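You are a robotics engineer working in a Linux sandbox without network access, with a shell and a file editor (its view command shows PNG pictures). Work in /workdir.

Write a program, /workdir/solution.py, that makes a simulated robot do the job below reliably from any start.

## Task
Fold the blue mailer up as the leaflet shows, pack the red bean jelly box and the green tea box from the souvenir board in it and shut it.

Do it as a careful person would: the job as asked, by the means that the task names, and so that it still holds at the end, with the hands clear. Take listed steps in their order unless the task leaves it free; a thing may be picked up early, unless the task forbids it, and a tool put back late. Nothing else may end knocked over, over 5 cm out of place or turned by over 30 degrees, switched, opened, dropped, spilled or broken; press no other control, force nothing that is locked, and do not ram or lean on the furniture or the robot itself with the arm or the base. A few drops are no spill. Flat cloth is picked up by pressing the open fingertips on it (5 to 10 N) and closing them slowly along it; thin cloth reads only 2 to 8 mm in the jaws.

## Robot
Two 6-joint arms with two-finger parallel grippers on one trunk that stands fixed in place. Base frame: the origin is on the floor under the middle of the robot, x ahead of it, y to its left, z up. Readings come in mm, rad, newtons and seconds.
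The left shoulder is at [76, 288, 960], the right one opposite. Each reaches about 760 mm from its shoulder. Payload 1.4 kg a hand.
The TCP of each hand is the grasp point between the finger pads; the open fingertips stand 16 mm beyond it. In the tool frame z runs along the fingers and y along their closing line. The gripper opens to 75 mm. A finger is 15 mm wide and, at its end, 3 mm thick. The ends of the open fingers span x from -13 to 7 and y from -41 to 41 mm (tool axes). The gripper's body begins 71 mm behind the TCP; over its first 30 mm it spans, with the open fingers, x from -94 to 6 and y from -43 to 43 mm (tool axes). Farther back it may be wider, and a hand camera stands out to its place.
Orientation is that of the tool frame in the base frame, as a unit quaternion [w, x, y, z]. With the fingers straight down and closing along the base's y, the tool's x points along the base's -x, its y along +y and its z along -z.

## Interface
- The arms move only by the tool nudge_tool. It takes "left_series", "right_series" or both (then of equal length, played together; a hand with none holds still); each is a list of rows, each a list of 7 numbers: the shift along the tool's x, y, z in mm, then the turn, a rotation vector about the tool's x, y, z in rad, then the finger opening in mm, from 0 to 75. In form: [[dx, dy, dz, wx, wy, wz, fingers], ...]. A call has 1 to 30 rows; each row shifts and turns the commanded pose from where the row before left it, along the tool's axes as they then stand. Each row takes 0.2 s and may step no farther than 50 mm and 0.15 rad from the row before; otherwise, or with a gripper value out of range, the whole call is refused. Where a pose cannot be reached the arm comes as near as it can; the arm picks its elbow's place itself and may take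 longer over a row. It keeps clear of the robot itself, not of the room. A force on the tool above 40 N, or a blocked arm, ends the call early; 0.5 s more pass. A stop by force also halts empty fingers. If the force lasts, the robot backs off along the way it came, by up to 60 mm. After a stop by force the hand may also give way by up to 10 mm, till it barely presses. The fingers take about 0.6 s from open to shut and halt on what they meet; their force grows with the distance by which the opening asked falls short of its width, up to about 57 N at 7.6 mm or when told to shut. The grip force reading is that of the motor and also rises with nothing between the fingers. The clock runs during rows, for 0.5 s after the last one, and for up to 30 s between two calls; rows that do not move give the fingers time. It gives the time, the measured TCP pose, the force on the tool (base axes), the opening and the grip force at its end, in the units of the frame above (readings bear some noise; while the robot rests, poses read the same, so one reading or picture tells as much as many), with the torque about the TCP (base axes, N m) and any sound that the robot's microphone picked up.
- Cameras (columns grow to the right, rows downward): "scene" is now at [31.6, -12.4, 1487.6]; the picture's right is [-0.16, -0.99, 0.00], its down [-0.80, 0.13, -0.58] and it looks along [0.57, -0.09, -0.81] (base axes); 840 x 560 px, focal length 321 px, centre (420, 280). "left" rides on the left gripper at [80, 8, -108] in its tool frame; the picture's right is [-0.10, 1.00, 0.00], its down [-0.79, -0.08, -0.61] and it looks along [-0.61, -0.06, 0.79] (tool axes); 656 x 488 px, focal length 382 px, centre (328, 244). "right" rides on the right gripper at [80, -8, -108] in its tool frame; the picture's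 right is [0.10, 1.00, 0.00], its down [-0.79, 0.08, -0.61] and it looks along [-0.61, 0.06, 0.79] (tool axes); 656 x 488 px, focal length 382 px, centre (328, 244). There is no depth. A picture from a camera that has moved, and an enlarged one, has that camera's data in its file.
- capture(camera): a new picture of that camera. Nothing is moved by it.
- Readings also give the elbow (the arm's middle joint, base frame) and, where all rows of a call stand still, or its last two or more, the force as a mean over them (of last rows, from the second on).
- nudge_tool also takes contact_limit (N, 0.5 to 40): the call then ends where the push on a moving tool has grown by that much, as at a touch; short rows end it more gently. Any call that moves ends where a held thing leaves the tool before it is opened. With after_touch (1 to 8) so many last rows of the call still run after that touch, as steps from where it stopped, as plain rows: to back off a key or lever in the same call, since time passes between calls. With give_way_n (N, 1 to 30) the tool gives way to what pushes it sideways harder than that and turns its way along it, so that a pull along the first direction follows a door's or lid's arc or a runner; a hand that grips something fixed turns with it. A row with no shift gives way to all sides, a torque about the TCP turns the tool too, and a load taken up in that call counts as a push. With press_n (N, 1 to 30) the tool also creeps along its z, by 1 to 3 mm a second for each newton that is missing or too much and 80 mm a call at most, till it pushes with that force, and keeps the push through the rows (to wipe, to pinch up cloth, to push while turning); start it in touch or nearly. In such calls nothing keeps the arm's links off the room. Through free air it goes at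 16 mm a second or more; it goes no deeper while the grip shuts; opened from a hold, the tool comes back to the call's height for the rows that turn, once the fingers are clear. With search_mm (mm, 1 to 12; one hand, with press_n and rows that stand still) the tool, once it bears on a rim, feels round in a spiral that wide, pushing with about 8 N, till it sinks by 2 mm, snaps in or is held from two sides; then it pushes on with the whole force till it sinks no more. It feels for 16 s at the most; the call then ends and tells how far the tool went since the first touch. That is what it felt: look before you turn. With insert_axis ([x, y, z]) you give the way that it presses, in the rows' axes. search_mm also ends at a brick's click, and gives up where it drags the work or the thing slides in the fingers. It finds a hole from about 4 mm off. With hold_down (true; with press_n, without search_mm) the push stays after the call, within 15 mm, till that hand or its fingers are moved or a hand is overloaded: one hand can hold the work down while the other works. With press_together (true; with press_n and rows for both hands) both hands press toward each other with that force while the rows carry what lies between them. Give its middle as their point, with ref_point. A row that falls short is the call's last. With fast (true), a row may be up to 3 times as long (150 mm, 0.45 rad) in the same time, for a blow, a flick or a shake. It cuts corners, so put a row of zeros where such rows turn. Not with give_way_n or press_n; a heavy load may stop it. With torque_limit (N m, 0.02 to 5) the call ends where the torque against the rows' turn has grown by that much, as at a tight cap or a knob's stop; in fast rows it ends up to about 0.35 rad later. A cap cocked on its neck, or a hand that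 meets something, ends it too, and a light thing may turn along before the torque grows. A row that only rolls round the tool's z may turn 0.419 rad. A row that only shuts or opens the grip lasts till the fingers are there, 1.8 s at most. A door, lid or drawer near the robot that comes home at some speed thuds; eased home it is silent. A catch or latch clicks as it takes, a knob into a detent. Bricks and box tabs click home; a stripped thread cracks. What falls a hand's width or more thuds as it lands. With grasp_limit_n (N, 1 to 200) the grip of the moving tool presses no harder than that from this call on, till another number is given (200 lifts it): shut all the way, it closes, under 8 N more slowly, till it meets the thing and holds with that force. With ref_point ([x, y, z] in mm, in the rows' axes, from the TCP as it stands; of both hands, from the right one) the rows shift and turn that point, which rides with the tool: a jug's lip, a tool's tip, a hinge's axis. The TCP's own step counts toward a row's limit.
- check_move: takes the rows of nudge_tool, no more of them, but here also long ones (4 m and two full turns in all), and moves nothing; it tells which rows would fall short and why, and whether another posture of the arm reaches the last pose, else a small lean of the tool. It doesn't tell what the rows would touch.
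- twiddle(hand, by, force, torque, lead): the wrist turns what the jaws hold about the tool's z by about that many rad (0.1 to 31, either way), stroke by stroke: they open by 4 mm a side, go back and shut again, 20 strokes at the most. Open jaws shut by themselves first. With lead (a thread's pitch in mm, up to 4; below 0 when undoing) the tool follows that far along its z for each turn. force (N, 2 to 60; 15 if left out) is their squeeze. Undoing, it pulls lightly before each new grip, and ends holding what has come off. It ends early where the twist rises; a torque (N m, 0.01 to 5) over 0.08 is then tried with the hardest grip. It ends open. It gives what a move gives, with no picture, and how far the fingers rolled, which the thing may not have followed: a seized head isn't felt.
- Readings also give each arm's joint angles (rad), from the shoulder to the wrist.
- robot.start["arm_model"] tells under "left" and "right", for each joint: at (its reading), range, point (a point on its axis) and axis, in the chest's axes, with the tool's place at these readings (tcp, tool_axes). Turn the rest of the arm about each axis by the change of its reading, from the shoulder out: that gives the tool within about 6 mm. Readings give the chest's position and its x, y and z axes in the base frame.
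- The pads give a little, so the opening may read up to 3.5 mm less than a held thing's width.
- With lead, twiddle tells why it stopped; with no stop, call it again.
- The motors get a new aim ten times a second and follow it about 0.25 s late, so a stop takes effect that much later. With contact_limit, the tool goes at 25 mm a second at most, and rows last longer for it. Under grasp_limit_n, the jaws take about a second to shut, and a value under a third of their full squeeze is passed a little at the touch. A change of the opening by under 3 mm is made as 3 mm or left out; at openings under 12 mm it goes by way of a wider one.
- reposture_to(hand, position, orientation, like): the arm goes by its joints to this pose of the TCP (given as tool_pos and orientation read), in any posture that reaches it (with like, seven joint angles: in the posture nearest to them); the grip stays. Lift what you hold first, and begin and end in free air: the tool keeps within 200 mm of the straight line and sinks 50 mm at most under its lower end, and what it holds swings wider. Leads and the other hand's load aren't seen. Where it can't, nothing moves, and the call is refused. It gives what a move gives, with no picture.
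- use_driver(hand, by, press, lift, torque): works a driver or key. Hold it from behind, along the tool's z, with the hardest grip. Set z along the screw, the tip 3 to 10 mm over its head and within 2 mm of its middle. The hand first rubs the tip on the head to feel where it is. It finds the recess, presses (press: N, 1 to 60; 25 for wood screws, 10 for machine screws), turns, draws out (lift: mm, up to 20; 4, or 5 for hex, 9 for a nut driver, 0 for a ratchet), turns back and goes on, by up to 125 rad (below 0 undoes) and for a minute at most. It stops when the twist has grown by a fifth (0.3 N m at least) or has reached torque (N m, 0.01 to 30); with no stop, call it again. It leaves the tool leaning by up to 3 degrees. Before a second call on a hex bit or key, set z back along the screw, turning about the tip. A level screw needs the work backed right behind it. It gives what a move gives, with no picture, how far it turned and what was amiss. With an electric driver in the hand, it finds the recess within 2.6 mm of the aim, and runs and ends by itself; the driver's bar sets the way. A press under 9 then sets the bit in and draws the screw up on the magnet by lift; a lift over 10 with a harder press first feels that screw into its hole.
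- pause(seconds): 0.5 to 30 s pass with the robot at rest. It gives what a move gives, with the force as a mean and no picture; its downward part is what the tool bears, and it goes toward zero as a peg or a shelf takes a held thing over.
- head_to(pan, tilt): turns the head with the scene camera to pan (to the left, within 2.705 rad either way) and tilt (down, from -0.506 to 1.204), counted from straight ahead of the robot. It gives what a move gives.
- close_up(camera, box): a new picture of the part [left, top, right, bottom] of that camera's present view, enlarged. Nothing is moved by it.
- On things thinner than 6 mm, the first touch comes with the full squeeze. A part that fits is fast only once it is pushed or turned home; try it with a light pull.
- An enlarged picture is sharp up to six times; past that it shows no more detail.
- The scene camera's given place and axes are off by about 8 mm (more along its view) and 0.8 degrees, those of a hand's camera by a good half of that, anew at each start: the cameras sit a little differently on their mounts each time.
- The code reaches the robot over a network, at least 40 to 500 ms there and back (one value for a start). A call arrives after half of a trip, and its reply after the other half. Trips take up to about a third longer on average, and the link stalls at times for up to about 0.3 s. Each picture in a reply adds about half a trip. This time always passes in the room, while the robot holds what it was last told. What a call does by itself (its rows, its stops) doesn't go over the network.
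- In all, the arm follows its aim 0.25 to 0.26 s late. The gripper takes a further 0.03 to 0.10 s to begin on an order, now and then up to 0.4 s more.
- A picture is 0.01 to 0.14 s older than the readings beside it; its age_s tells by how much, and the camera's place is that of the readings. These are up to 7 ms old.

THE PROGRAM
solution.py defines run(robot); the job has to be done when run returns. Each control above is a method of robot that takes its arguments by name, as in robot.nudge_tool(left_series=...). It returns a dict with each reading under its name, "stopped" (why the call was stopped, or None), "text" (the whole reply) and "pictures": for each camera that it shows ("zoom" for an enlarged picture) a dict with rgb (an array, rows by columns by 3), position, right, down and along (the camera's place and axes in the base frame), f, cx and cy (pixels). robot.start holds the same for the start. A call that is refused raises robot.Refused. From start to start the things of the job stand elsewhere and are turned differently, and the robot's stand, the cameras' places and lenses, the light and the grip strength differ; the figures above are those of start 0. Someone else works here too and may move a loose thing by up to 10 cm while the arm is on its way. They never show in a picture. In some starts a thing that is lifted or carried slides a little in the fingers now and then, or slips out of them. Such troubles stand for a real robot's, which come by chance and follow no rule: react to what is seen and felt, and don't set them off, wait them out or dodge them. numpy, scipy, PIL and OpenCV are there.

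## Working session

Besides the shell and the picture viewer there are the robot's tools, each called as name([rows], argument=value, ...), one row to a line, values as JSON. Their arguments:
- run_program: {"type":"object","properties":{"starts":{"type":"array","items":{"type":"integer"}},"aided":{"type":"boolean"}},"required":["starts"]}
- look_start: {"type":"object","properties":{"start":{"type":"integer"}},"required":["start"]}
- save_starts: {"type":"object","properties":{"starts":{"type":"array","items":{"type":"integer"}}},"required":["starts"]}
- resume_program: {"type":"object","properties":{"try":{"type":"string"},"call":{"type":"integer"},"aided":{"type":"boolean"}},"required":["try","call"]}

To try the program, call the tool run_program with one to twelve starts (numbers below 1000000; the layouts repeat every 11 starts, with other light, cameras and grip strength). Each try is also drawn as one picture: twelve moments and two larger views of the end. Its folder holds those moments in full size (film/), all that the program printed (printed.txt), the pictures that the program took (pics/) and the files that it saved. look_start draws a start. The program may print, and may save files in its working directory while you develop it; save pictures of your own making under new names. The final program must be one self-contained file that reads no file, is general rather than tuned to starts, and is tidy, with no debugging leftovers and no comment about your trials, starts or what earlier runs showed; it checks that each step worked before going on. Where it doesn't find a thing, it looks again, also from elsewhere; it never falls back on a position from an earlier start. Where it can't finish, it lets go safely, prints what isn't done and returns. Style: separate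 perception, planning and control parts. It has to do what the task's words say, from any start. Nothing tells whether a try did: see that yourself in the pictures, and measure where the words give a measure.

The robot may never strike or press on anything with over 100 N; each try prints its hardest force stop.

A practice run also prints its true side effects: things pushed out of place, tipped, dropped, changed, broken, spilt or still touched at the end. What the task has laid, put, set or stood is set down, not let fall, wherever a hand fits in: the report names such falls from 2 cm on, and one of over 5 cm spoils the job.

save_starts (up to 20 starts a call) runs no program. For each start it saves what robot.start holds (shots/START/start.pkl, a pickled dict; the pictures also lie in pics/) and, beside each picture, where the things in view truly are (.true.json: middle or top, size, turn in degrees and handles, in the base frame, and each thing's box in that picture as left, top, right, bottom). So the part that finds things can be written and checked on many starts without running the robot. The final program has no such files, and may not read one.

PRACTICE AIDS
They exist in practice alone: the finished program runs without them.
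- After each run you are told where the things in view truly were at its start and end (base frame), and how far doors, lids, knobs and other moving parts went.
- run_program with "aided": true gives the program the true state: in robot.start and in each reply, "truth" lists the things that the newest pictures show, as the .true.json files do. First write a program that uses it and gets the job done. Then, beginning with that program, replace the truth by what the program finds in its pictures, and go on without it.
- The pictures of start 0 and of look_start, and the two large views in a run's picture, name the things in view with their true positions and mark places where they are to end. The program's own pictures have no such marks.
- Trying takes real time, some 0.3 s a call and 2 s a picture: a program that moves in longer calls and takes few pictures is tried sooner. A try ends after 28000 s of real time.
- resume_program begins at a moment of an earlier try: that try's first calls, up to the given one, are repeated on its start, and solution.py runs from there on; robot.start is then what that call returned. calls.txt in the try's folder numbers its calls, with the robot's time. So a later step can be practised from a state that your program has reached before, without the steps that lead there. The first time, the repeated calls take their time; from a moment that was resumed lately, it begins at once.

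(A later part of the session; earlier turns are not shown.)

```bash
cd /workdir && sed -n 331,625p src/70_job.py
```

```text
    def raise_routes(self, m, side):
        outer, routes = "outer" + SUFFIX[side], []
        for y in (-35,):
            along = -y * side
            stops = [poke(m, outer, along, 16, radius, radius * math.tan(math.radians(16)) - 8) for radius in (150, 114)]
            stops += [poke(m, outer, along, angle, 120, 5, 1) for angle in (16, 35, 55, 75, 95)]
            stops += [poke(m, outer, along, angle, 120, under) for angle, under in ((75, 8), (52, 16))]
            routes += [self.with_front_held(m, self.room.route(arm, stops), stops, side, 22) for arm in self.body.arms.values()]
        return routes

    def raise_side(self, route, side):
        """One hand tips the mailer up by its front wall, so that a fingertip of the other gets under a side wall to raise it."""
        m, body = self.mailer, self.body
        hand, aims = self.hold_for(route)
        self.hands.reach(hand, aims[0], self.mailer)
        body.settle(hand)
        down = body.drives[OTHER[hand]].pose
        body.move({OTHER[hand]: [Aim(push=NO_PUSH), Aim(down.shifted(m.frame.R @ [0, 4, 30]))]}, step=8)
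        body.settle(OTHER[hand], 3, 4, 25)
        self.mark("lifted", hand, "outer" + SUFFIX[side], pic=True)
        body.follow(hand, aims[1:2])
        body.move({hand: aims[2:3], OTHER[hand]: [Aim(down), Aim(push=-Z * 8)]}, step=6)
        self.mark("under", hand, "outer" + SUFFIX[side])
        body.move({hand: aims[3:-2]}, step=12)
        self.mark("up", hand, "outer" + SUFFIX[side])
        body.pause(8)
        body.move({hand: aims[-2:]}, step=12)
        self.end(hand, {"outer" + SUFFIX[side]: 50})

    def side_routes(self, m, side):
        outer, top, inner = (part + SUFFIX[side] for part in ("outer", "top", "inner"))
        ways = Straddles(inner, (-25, -12, 0, 12, 25), range(-48, 49, 8))
        now = [m.angles[name] for name in (outer, top, inner)]

        def stop(wall, strip, flap, radius, tool, grip, force=0, under=2):
            shape = m.bent({outer: wall, top: strip, "front": UPRIGHT})
            push = (shape.crease(inner).R @ turn(X, flap) @ Z if flap < 30 else -Z) * force
            return ways.stop(shape, radius, flap, tool - wall - strip, grip, push, grip / 2 + 1, under)

        curl, curls = now[1] + now[2], ROLL[:, 1] + ROLL[:, 2]
        if curl < 45:
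            stops = [stop(*now, 52, 66, 0, under=under) for under in (30, 12)]
            stops += [stop(*row) for row in ROLL[ROLL[:, 0] + curls > sum(now) + 15]]
        else:
            radius, tool, grip = (np.interp(curl, curls, ROLL[:, k]) for k in (3, 4, 5))
            stops = [stop(wall, *now[1:], radius, tool - 0.8 * (90 - wall), min(grip + 6, 75), under=5) for wall in np.linspace(now[0], 90, 3)]
            stops.insert(0, stops[0]._replace(at=stops[0].at + Z * curl / 2.5))
            stops += [stop(*row) for row in ROLL[curls > curl + 10]]
        stops += [stop(90, 90, 90, radius, 90, 30, under=10) for radius in (56, -20)]
        routes = self.held_routes(stops, ways.cost / 4 + np.abs(ways.along) / 25)
        if m.angles["outer" + SUFFIX[-side]] > 80:
            return [self.with_holder(m, route, stops, [(-side * x, y, 0) for x in (30, 55, 90) for y in (-25, 0)]) for route in routes]
        return [self.with_front_held(m, route, stops) for route in routes]

    def with_front_held(self, m, route, stops, side=0, lift=0):
        """Adds the other hand, holding the front wall upright and down, to a route."""
        if not math.isfinite(route.cost):
            return route
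        ways = Straddles("front", (-side * 25, -side * 45) if side else (-65, -45, -25, 25, 45, 65), range(-60, 61, 10))
        now = m.angles["front"]
        points = swept(stops).points
        card = Card(points[m.frame.local(points)[:, 1] > -50], {})
        holds = ways.astride(m, 35, now, 85) + [ways.stop(m, 35, UPRIGHT, 85, 0),
                                                ways.stop(m, 35, UPRIGHT, UPRIGHT, 0, -Z * 12 * (not lift))._replace(card=card)]
        holds += ways.astride(m, 35, max(now, 55), 85)[::-1]
        hold = self.room.held_route(self.body.arms[OTHER[route.hand]], holds, ways.cost / 8 + np.abs(ways.along) / 20,
                                    arm_solid(self.body.arms[route.hand], route.aims))
        return route._replace(cost=route.cost + hold.cost, hold=hold.aims)

    def roll_side(self, route, side):
        """Rolls a raised side wall over the ears and squeezes its tabs home."""
        body = self.body
        hand, aims = self.begin(route)
        body.clicked = False
        for aim in aims[1:-2]:
            body.follow(hand, [aim], within=4)
            self.mark("r", hand, "inner" + SUFFIX[side])
        low = aims[-2].pose.shifted(-Z * 7)
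        for attempt in range(3):
            if attempt:
                body.relax(hand)
                body.move({hand: [Aim(grip=30), aims[-3]._replace(push=-Z * 4 * attempt)]}, wait=1, grasp_limit_n=200)
            body.move({hand: [Aim(low, 10, -Z * 4), Aim(grip=0)]}, step=8, wait=2)
            self.mark("sq", hand, "inner" + SUFFIX[side])
            if not body.clicked and body.opening(hand) < 11:
                body.move({hand: [Aim(), Aim(), Aim(push=-Z * 20)]}, wait=5, grasp_limit_n=7)
                self.mark("top", hand, "inner" + SUFFIX[side])
            if body.clicked:
                break
        if body.clicked or self.mailer.angles["outer" + SUFFIX[side]] > ROLLED:
            self.latched.add(side)
        body.relax(hand)
        body.move({hand: [Aim(grip=30), aims[-2], aims[-1]]}, step=15, grasp_limit_n=200)
        self.end(hand, {part + SUFFIX[side]: 90 for part in ("outer", "top", "inner")} | {"front": UPRIGHT})

    def wing_routes(self, m, name, to, rest):
        now, r = m.angles[name], LENGTH[name] - 10
        low = -16 * np.sign(m.crease(name).R[2, 0])
        stops = [poke(m, name, low, now, radius, 14) for radius in (r + 25, r)]
        stops += [poke(m, name, low, angle, r, 5, 1.8) for angle in np.linspace(now + 8, to, 2 + int((to - now) / 25))]
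        stops += [poke(m, name, low, angle, r, under) for angle, under in ((0.8 * to, 8), (rest, 18))]
        return [self.with_front_held(m, self.room.route(arm, stops), stops) for arm in self.body.arms.values()]

    def pack_routes(self, m, good, berth):
        along, lean, skew, tilt, flip, end = np.array(list(product((-12, 0, 12), range(-48, 49, 6), range(-20, 21, 10), (-8, 0, 8), SIDES, SIDES))).T
        axes = turns(X, tilt) @ turns(Z, skew) @ turns(Y, lean + 180) @ turns(Z, 90 + 90 * flip)
        corner = TIP - np.outer(np.sign(axes[:, 2, 0].round(3)), X) * FINGER_EDGE - np.outer(np.abs(tilt) / 3, -Z)
        there = m.frame.R @ turns(Z, 90 * end)
        width = good.size[1]
        wide = width + 14 if m.holds(good.frame.p) else 75

        def stop(foot, R, height, grip):
            return Stop(foot + along[:, None] * R[..., 0] + Z * (5 + height), R @ axes, m.card(), grip, NO_PUSH, corner)

        stops = [stop(good.frame.p, good.frame.R, height, grip) for height, grip in ((45, wide), (0, wide), (60 + 30 * (wide < 75), width))]
        stops += [stop(m.frame(berth - Y * short), there, height, width + wider)
                  for short, height, wider in ((45, 92, 0), (5, 88, 0), (3, 30, 0), (0, 0, 0), (0, 0, 9), (0, 80, 9))]
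        cost = (lean / 30) ** 2 + np.abs(along) / 10 + (skew / 10) ** 2 + np.abs(tilt) / 4
        bare = Room(self.room.table)
        bare.slack = self.room.slack

        def with_carry(arm):
            route = bare.held_route(arm, stops, cost)
            if not math.isfinite(route.cost):
                return route
            taken, lifted, gate = (aim.pose for aim in route.aims[1:4])
            return route._replace(cost=route.cost + self.room.carry_way(arm, lifted, gate, m.card(), NOTHING, taken.local(good.skin()))[0] / 15)

        return [with_carry(arm) for arm in self.body.arms.values()]

    def pack(self, route, good, _):
        """Takes a box gently by its sides and sets it down in the mailer, or back where it was if it can't get there."""
        m, body = self.mailer, self.body
        _, hand, aims, _ = route
        self.pick(hand, aims, good)
        off = Frame(aims[1].pose.local(body.pose(hand).p) * (X + Z))
        taken, lifted, gate, over, low, berth = (aim.pose @ off for aim in aims[1:7])
        load = taken.local(good.skin())
        try:
            self.check_held(hand, good)
            body.move({hand: [Aim(lifted)]}, step=12, wait=2)
            self.check_held(hand, good)
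            self.hands.carry(hand, gate, load, m)
            self.mark("carried", hand)
            for pose in (over, low):
                self.check_held(hand, good)
                body.follow(hand, [Aim(pose)], within=2)
                self.mark("over", hand)
            self.check_held(hand, good)
        except Trouble:
            if body.opening(hand) > 12:
                body.relax(hand)
                body.move({hand: [Aim(body.pose(hand).shifted(Z * (gate.p[2] - body.pose(hand).p[2])))]}, step=12)
                self.hands.carry(hand, lifted, load, m)
                self.set_down(hand, taken)
            raise
        self.set_down(hand, berth)
        self.hands.leave(hand, m)

    def pick(self, hand, aims, good):
        body = self.body
        self.hands.reach(hand, aims[0], self.mailer)
        body.settle(hand)
        self.mark("above", hand)
        trusted = self.mailer.holds(good.frame.p) or np.linalg.norm(good.frame.p - self.doubted) < 5
        if not trusted and not self.eyes.is_under_hand(hand, good):
            self.doubted = good.frame.p
            raise Trouble("the box is not where it was seen")
        body.follow(hand, aims[1:2], within=2)
        body.move({hand: [Aim(grip=min(aims[1].grip, max(good.size[1:]) + 14))]})
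        body.move({hand: [Aim(grip=0)]}, wait=9, grasp_limit_n=6)
        self.mark("gripped %s" % body.miss(hand), hand)

    def check_held(self, hand, good):
        if not 12 < self.body.opening(hand) < max(good.size[1:]) + 10:
            raise Trouble("the box is not in the fingers as it should be")

    def set_down(self, hand, pose):
        body = self.body
        body.move({hand: [Aim(pose), Aim(push=-Z * 3)]}, step=6)
        self.mark("down", hand)
        body.move({hand: [Aim(pose, min(75, body.opening(hand) + 10), NO_PUSH), Aim(), Aim(), Aim(pose.shifted(Z * 80))]}, step=10, grasp_limit_n=200)
        self.mark("off", hand)

    def with_rim_held(self, m, stops, cost, side):
        return [self.with_holder(m, route, stops, [(side * 90, y, abs(y) / 20) for y in (20, 0, -20)], 13)
                for route in self.held_routes(stops, cost)]

    def open_routes(self, m):
        lid, tuck, routes = m.angles["lid"], m.angles["tuck"], []
        for side, tool in ((side, tool) for side in SIDES for tool in (55, 35)):
            ways = Straddles("tuck", (side * 10, side * 30), range(-45, 46, 15))
            first = min(tuck, tool - lid)
            stops = ways.astride(m, 38, tuck, first)
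            stops += [ways.stop(m.bent({"lid": a}), 38, b, b, 0) for a, b in np.linspace((lid, first), (-12, 15), 5)]
            stops += ways.astride(m.bent({"lid": 0}), 38, max(tuck, 5), 10)[::-1]
            routes += self.with_rim_held(m, stops, ways.cost / 4 + (55 - tool) / 8, side)
        return routes

    def open_lid(self, route):
        """Takes a lid that leans over the mailer by its tuck flap and sets it upright."""
        body = self.body
        hand, aims = self.hold_for(route)
        self.take(hand, aims)
        body.move({hand: aims[3:-2]}, step=15)
        body.pause(4)
        body.move({hand: aims[-2:]}, step=10)
        self.end(hand, {"lid": 0})

    def bend_routes(self, m):
        lid, tuck, routes = m.angles["lid"], m.angles["tuck"], []
        for side, tool in ((side, tool) for side in SIDES for tool in (55, 42)):
            ways = Straddles("tuck", (side * 10, side * 30), range(-45, 46, 15))
            stops = ways.astride(m, 38, tuck, tuck)
            stops += [ways.stop(m.bent({"lid": a}), 38, b, b, 0) for a, b in [*np.linspace((lid, tuck), (tool - 103, 103), 4), (tool - 56, 56)]]
            for ahead, bend, force, under in ((0, 58, 0, 4), (13, 70, 3, 2), (19, 85, 4, 2), (24, 100, 4, 2), (28, 112, 4, 2), (15, 66, 0, 10)):
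                shape = m.bent({"lid": tool - 58 + ahead, "tuck": bend})
                stops.append(ways.stop(shape, 38, bend, 58 - ahead, 28, shape.panels["tuck"].R[:, 2] * force, -14, under))
            stops += [stops[-1]._replace(at=stops[-1].at + Z * 30)]
            routes += self.with_rim_held(m, stops, ways.cost / 4 + (55 - tool) / 8, side)
        return routes

    def bend_tuck(self, route):
        """The jaws turn the tuck flap as far as the wrist allows, then open and push its edge on round."""
        body = self.body
        hand, aims = self.hold_for(route)
        self.take(hand, aims)
        body.move({hand: aims[3:6]}, step=15)
        self.mark("bent", hand, "tuck")
        body.pause(6)
        body.move({hand: aims[6:8]}, step=15, wait=1)
        self.mark("open", hand, "tuck")
        for aim in aims[8:12]:
            body.move({hand: [aim]}, step=8)
            self.mark("v", hand, "tuck")
        body.settle(hand, 3, 2, 25)
        body.pause(4)
        body.move({hand: aims[12:]}, step=10)
        self.end(hand, {"lid": 14, "tuck": 65})

    def tuck_routes(self, m):
        lid, tuck, routes = m.angles["lid"], m.angles["tuck"], []
        for side, least in ((side, least) for side in SIDES for least in (-20, -8)):
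            ways = Straddles("tuck", (side * 20, side * 40), range(-45, 46, 15))

            def stop(lid, tuck, slack, force=0, under=2, radius=35):
                shape = m.bent({"lid": lid, "tuck": tuck})
                _, y, z = turn(X, tuck) @ Y * radius + Y * 36
                grip = min(75, math.hypot(y, z) + slack)
                return ways.stop(shape, radius, tuck, max(least - lid, math.degrees(math.atan2(z, y)) - 90), grip, shape.panels["tuck"].R[:, 2] * force, grip / 2, under)

            first = stop(lid, tuck, 16, 0, 6)
            stops = [first._replace(at=first.at + Z * 25), first]
            stops += [stop(a, b, 8, 3) for a, b in np.linspace((lid, tuck), (45, 112), 4)[1:]]
            stops += [stop(57, 112, 6, 3), stop(68, 110, 6, 3), stop(74, 108, 6, 3, radius=30), stop(71, 104, 14, radius=30)]
            stops += [stops[-1]._replace(at=stops[-1].at + Z * 35)]
            routes += self.with_rim_held(m, stops, ways.cost / 2 + (20 + least) / 10, side)
        return routes

    def tuck_in(self, route):
        """The jaws, astride the lid's front edge, squeeze the tuck flap in and lead it down behind the front wall."""
        body = self.body
        hand, aims = self.begin(route)
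        for aim in aims[1:-2]:
            body.follow(hand, [aim], within=2.5)
            self.mark("s", hand, "tuck")
        self.mark("in", hand, "tuck", pic=True)
        body.pause(5)
        body.move({hand: aims[-2:]}, step=8)
        self.end(hand, {"lid": 68, "tuck": 104})

    def shut_routes(self, m):
        stops = [poke(m, "lid", 0, m.angles["lid"], 90, under) for under in (25, 10)]
        stops += [poke(m.bent({"tuck": 90}), "lid", 0, 90, 90, under) for under in (5, 30)]
        return [self.room.route(arm, stops) for arm in self.body.arms.values()]

    def shut(self, route):
        """Presses the lid home."""
        body = self.body
        _, hand, aims, _ = route
        self.hands.reach(hand, aims[0], self.mailer)
        body.settle(hand)
        body.move({hand: [aims[1], aims[2]._replace(push=-Z * 4), Aim(push=-Z * 12)]}, step=6, wait=3)
        self.mark("home", hand, "lid", pic=True)
        self.pressed_home = self.mailer.frame.local(body.pose(hand)(TIP))[2] < 72
        body.pause(8)
        body.move({hand: [Aim(push=NO_PUSH), aims[3]]}, step=8)
        self.mailer = self.mailer.bent({"lid": 90, "tuck": 90})
        self.hands.leave(hand, self.mailer)
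```

```bash
cd /workdir && cat src/80_steps.py dev/mock.py
```

```text
# ---------------------------------------------------------------------------
# The job: look, and do the first thing that is not yet as the leaflet shows
# ---------------------------------------------------------------------------
# Stations: where before the robot (x, y, turn) both arms get at the mailer best.
FACING, BROADSIDE, ASLANT = (420, 130, -28), (410, 100, -89), (405, 120, -62)
DETOURS = np.array(list(product(range(-45, 106, 15), range(-150, 201, 25), range(-28, 29, 7))))
DETOUR_SCALE = np.array([50, 90, 14])
BERTH = 29                  # how far from the mailer's middle each box is to lie
TRIES = 7

Step = namedtuple("Step", "what station planner skill arguments", defaults=((),))


def get_ready(eyes, hands):
    """Finds the blank, calibrates the arms and the scene camera on it, and maps the table."""
    for hand in HANDS:
        hands.park(hand, Mailer(Frame()))
    for _ in range(3):
        seen = eyes.find_blank()
        before = eyes.view_of_blank(seen)
        hands.room = Room(seen.frame.p[2])
        hands.room.things = balls(map_table(eyes.whole, seen)[1] + Z * 25, 20)
        blank = survey(eyes, hands, seen, np.array([8, 8, 8, 1]))
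        after = eyes.view_of_blank(seen)
        if before and after and np.abs(before.local(seen.frame.local(seen.card().points)) - after.local(seen.frame.local(seen.card().points))).max() < 4:
            eyes.align(blank.frame @ before.towards(after, 0.5))
            outline, rims = map_table(eyes.scene_picture(), blank)
            hands.room = Room(blank.frame.p[2], outline)
            hands.room.things = balls(rims + Z * 8, 0)
            return Job(eyes, hands, blank)
    raise Trouble("the flat mailer did not lie still")


class Job(Skills):
    def __init__(self, eyes, hands, mailer):
        super().__init__(eyes, hands, mailer)
        self.seen = mailer
        self.loose = dict.fromkeys(GOODS)
        self.packed = {}                    # each packed box's corners in the mailer's frame
        self.slides, self.dead_ends = Counter(), Counter()

    def look(self):
        self.clear()
        self.mailer = self.seen = self.eyes.find_mailer(self.mailer, self.seen)
        self.latched = {side for side in self.latched if self.mailer.angles["outer" + SUFFIX[side]] > ROLLED}
        if len(self.latched) == 2:
            self.look_for_goods()

    def look_for_goods(self):
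        m, eyes = self.mailer, self.eyes
        table = np.c_[self.room.outline, np.full(len(self.room.outline), self.room.table)]
        for name, last in list(self.loose.items()):
            screened = last and sample(eyes.whole.mask(m.outlines()), eyes.whole.project(last.corners())).mean() > 100
            if screened and not self.tries["pack the " + name]:
                continue
            good = self.loose[name] = eyes.find_good(name, [m.frame.p, last.frame.p] if last else [], table, m)
            if good and m.holds(good.frame.p):
                corners = m.frame.local(good.corners())
                leaves_room = corners[:, 1].min() > -47 and np.abs(corners[:, 0]).max() < 78         # for the lid's flaps
                if leaves_room or self.tries["pack the " + name] > 3:
                    self.packed[name] = corners
                    del self.loose[name]

    def handle_step(self):
        """Raises one more flap by which the mailer can be slid."""
        m = self.mailer

        def cost(name):
            if name in m.handles() or m.crease(name).R[2, 2] < 0.99:
                return math.inf
            return cheapest(self.prise_routes(m, name)).cost + HANDLES[name] + 4 * self.tries["raise the flap " + name]

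        name = min(HANDLES, key=cost)
        return Step("raise the flap " + name, None, self.prise_routes, self.prise, (name,))

    def wall_step(self):
        a = self.mailer.angles
        if not self.mailer.handles():
            return self.handle_step()
        for name in ("front", "tuck")[:1 + (a["back"] < 40)]:
            if a[name] <= RAISED and (name == "front" or a["back"] < 8):
                return Step("raise the flap " + name, FACING, self.prise_routes, self.prise, (name,))
        if a["back"] < 40:
            return Step("lift the lid", FACING, self.lift_routes, self.lift_lid)
        for wall, least, planner, skill in (("front", 64, self.front_routes, self.fold_front), ("back", 71, self.back_routes, self.fold_back)):
            if a[wall] < least and max(a[wall[0] + "earL"], a[wall[0] + "earR"]) < 55:
                return Step("fold up the %s wall" % wall, FACING, planner, skill)
            upright = Step("set the %s wall upright" % wall, BROADSIDE, self.true_routes, self.true_up, (wall,))
            if a[wall] < least - 4 - 8 * self.tries[upright.what]:
                return upright

    def side_step(self, sides):
        a = self.mailer.angles
        for name in (ear + SUFFIX[side] for ear in ("bear", "fear") for side in sides if a["outer" + SUFFIX[side]] < 30):
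            if a[name] < 68:
                return Step("fold in the ear " + name, BROADSIDE, self.sweep_routes, self.sweep, (name, 143, 87))
        side = min(sides, key=lambda side: (a["outer" + SUFFIX[side]] < 30, a["wing" + SUFFIX[side]] > 24))
        wing = "wing" + SUFFIX[side]
        if a[wing] > 24:
            return Step("bend back the lid's " + wing, BROADSIDE, self.sweep_routes, self.sweep, (wing, -25, 12))
        if a["outer" + SUFFIX[side]] < 30:
            return Step("raise the side wall " + SUFFIX[side], BROADSIDE, self.raise_routes, self.raise_side, (side,))
        roll = Step("roll the side wall " + SUFFIX[side], BROADSIDE, self.side_routes, self.roll_side, (side,))
        upright = Step("set the back wall upright", BROADSIDE, self.true_routes, self.true_up, ("back",))
        return upright if len(sides) == 2 and a["back"] < 86 and self.tries[upright.what] < self.tries[roll.what] + 3 else roll

    def berth(self, good):
        """Where in the mailer a box is to lie: beside the other one, or on it if that leaves no room."""
        if not self.packed:
            def cost(x):
                return sum(min(50, cheapest(self.pack_routes(self.mailer, box, (x if box is good else -x, 4, CARD))).cost)
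                           for box in self.loose.values() if box)

            return min(BERTH, -BERTH, key=cost), 4, CARD
        (other,) = self.packed.values()
        side = -np.sign(other[:, 0].mean())
        x = max(BERTH, (side * other[:, 0]).max() + good.size[1] / 2 + 10)
        return (side * x, 4, CARD) if x + good.size[1] / 2 < 70 else (other[:, 0].mean(), 4, other[:, 2].max())

    def pack_step(self):
        a = self.mailer.angles
        if a["lid"] > 14 and a["tuck"] < 52 and (self.loose or min(a["wingL"], a["wingR"]) < 60):
            return Step("open the lid", ASLANT, self.open_routes, self.open_lid)
        for name, good in self.loose.items():
            if not good:
                raise Trouble("the %s was not found" % name)
            return Step("pack the " + name, ASLANT, self.pack_routes, self.pack, (good, self.berth(good)))

    def lid_step(self):
        m = self.mailer
        a = m.angles
        _, y, z = m.frame.local(m.around("tuck", 0, LENGTH["tuck"], a["tuck"]))
        if y > -56 and z < 66:
            shut = Step("shut the lid", None, self.shut_routes, self.shut)
            return None if self.pressed_home and a["lid"] >= (87 if self.tries[shut.what] < 2 else 82) else shut
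        for name in ("wingL", "wingR"):
            if a[name] < 86 and a["lid"] < 20:
                return Step("fold in the lid's " + name, ASLANT, self.wing_routes, self.sweep, (name, 162, 98))
        if a["tuck"] < 52:
            return Step("bend the tuck flap", ASLANT, self.bend_routes, self.bend_tuck)
        return Step("tuck the lid in", ASLANT, self.tuck_routes, self.tuck_in)

    def next_step(self):
        sides = [side for side in (-1, 1) if side not in self.latched]
        return (len(sides) == 2 and self.wall_step()) or (sides and self.side_step(sides)) or self.pack_step() or self.lid_step()

    def awkwardness(self, frames, spare):
        """Costs for the mailer's standing over the table's edge or close to other things."""
        overhang = np.array([max(0, spare - 5 - self.room.support(frame(OUTLINES["floor"]))) for frame in frames])
        gaps = self.room.clearances(self.mailer, frames)
        return np.where(gaps < spare / 2, np.inf, (overhang / 8) ** 2 + (np.maximum(0, 1.5 * spare - gaps) / 7) ** 2)

    def better_way(self, step, cost):
        """The way to a place near the step's station at which it costs clearly less, or None."""
        frames = [Frame([x, y, self.room.table], turn(Z, yaw)) for x, y, yaw in step.station + DETOURS]
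        detours = DETOURS / DETOUR_SCALE
        costs = (detours ** 2).sum(1) + self.awkwardness(frames, 22)
        best, best_way, planned = cost - 2, None, 0
        while costs.min() + 4 < min(best, 40) and planned < (12 if best_way else 30):
            k = np.argmin(costs)
            detour, way = self.room.slide_way(self.mailer, frames[k])
            if way:
                total = costs[k] + detour + cheapest(step.planner(self.mailer.moved(frames[k]), *step.arguments)).cost
                best, best_way = min((best, best_way), (total, way), key=lambda plan: plan[0])
            planned += 1 if way else 0.3
            costs[np.linalg.norm(detours - detours[k], axis=1) < 0.55] = np.inf
        return best_way

    def attempt(self, step):
        """Does a step, or first slides the mailer to where the arms can do it."""
        self.room.slack = 6 * self.dead_ends[step.what]
        route = cheapest(step.planner(self.mailer, *step.arguments))
        cost = route.cost + self.awkwardness([self.mailer.frame], 0)[0]
        self.mark("STEP %s: %s %.1f %.1f" % (step.what, route.hand, route.cost, cost))
        if step.station and cost > 8 + 2 * self.slides[step.what] and self.slides[step.what] < TRIES:
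            way = self.better_way(step, cost + 6 - 3 * self.slides[step.what])
            if way:
                self.slides[step.what] += 1
                if not self.slide(way):
                    self.attempt(self.handle_step())
                return
        self.tries[step.what] += 1
        if not math.isfinite(route.cost):
            self.dead_ends[step.what] += 1
            raise Trouble("no way was found to " + step.what)
        step.skill(route, *step.arguments)

    def work(self):
        self.look_for_goods()
        self.look()
        while step := self.next_step():
            if self.tries[step.what] >= TRIES:
                raise Trouble("could not " + step.what)
            try:
                self.attempt(step)
            except Trouble as trouble:
                print("Trying to %s: %s" % (step.what, trouble))
                self.jams[step.what] += "force" in str(trouble)
                self.let_go()
            self.look()

    def undone(self):
        parts = ["the mailer is not folded up"] * (len(self.latched) < 2) + ["the %s is not packed" % name for name in self.loose]
        return ", ".join(parts + ["the lid is not shut"])


def run(robot):
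    body, job = Body(robot), None
    eyes, hands = Eyes(body), Hands(body, Room(USUAL_TABLE + 60))
    try:
        job = get_ready(eyes, hands)
        job.work()
        print("The mailer is folded up, packed and shut.")
    except (Trouble, robot.Refused) as trouble:
        job = job or Job(eyes, hands, Mailer(Frame()))
        job.let_go()
        with suppress(Trouble):
            job.clear()
        print("Gave up (%s): %s." % (trouble, job.undone()))
# kinematic dry run of the whole job: python dev/mock.py start...
import sys,os,time,glob,json,pickle,traceback
ARGS=sys.argv[1:]
for f in sorted(glob.glob('/workdir/src/[1-8]*.py'))+['/workdir/dev/aid.py']: exec(compile(open(f).read(),f,'exec'))
os.chdir('/workdir/tmp'); print=_print
class Mock:
    class Refused(Exception): pass
    def __init__(s,n):
        s.start=pickle.load(open(f'/workdir/shots/{n}/start.pkl','rb')); s.r=dict(s.start); s.arms={h:Arm(h) for h in HANDS}; s.t=0; s.n=0
        for t in json.load(open(f'/workdir/shots/{n}/pics/000_scene.true.json'))['things']: TRUTH[t['name'].replace('blue mailer ','')]=t
    def nudge_tool(s,**k):
        s.n+=1; s.t+=0.7+0.2*max(len(k.get(h+'_series',[])) for h in HANDS); s.r=dict(s.r,stopped=None)
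        for h,a in s.arms.items():
            P=a.read_pose(a.joints(s.r)); assert len(k.get(h+'_series',[]))<=30
            for r in k.get(h+'_series',[]):
                assert np.linalg.norm(r[:3])<=50 and np.linalg.norm(r[3:6])<=.15 and 0<=r[6]<=75,r
                P=P@Frame(r[:3],from_rotvec(r[3:6])); q,m,_=a.postures(P.p[None],P.R[None]); q=q[0]; z=a.side
                if m[0]<-0.02: print('  MOCK beyond limit',h,s.n,m,q)
                s.r[h+'_joint angles']=[-z*q[0],q[1],0,q[2],q[3],z*q[4]+math.pi/2,-z*q[5]]; s.r[h+'_grip_width']=max(r[6],2)
        return s.r
    def capture(s,**k): return s.r
    def pause(s,seconds): s.t+=seconds; return s.r
def begin(robot):
    _mod(); job,T,G=pickle.load(open(min(glob.glob(f'/workdir/runs/083_start{22+int(n)}/ck_*.pkl'),key=lambda f:int(f.split('_')[-1][:-4])),'rb')); TRUTH.clear(); TRUTH.update(T); DEV['G']=G
    b=Body(robot); j=Job(Eyes(b),Hands(b,job.room),Mailer(job.mailer.frame)); j.loose=job.loose; return j
def mark(s,tag,*a,**k):
    if tag.startswith('STEP'):
        w,c=tag[5:].split(':'); w=w.split(); c=c.split(); float(c[2])>6 and print(f"{w[0][:3]}-{w[-1][:5]}:{c[0][0]}{float(c[1]):.0f}"+(f'+{float(c[2])-float(c[1]):.0f}' if float(c[2])>float(c[1])+1 else ''),end=' ',flush=True)
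Skills.mark=mark; Job.look=lambda s:s.clear(); Job.look_for_goods=lambda s:0; Eyes.is_under_hand=lambda *a:True; Skills.check_held=lambda *a:0
def board_gap(m,way):
    t=TRUTH['souvenir board']; B=DEV['G']@Frame(t.get('top',t.get('centre')),turn(Z,t['yaw'])); c=m.frame.local(m.card().points); c=c[c[:,2]<20]
    return min((np.abs(B.local(f(c))[:,:2])-np.array(t['size'][:2])/2).max(1).min() for f in way)
def _s(s,w): g=w[-1]; print(f'({g.p[0]:.0f},{g.p[1]:.0f},{yaw_of(g):.0f}|{board_gap(s.mailer,w):.0f})',end=' '); return _slide(s,w)
Skills.slide=_s
_pack=Skills.pack
def _p(s,route,good,x): _pack(s,route,good,x); s.packed[good.name]=s.loose.pop(good.name)._replace(frame=Frame(x,turn(Z,90))).corners()
Skills.pack=_p
_carry=Hands.carry
def _w(s,hand,pose,load,m):
    d=s.body.drives[hand]; t=time.time(); c,w=s.room.carry_way(d.arm,d.pose,pose,m.card(),s.solid(hand),load); T=cKDTree(m.card().points)
    if w: print(f'carry {c:.0f} z',round(max(p(TIP)[2]-s.room.table for p in w)),'gap',round(min(T.query(p(load))[0].min() for p in w)),round(min(T.query(p(hand_skin(40)))[0].min() for p in w)),f'{time.time()-t:.1f}s',end=' ')
    _carry(s,hand,pose,load,m)
Hands.carry=_w
_shut=Skills.shut
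def _sh(s,r): _shut(s,r); s.pressed_home=True
Skills.shut=_sh
Body.clicked=property(lambda s:True,lambda s,v:None); Body.miss=lambda s,h:np.zeros(3); TRIES=5
for n in ARGS:
    r=Mock(int(n)); t=time.time(); print('start',n,end=' ')
    try: begin(r).work(); print('ok',end=' ')
    except Exception as e: print('EXC',repr(e)[:200],[(f.name,f.lineno) for f in traceback.extract_tb(e.__traceback__)][1:])
    print(f'{r.n} calls {r.t:.0f}s cpu {time.time()-t:.0f}')
```

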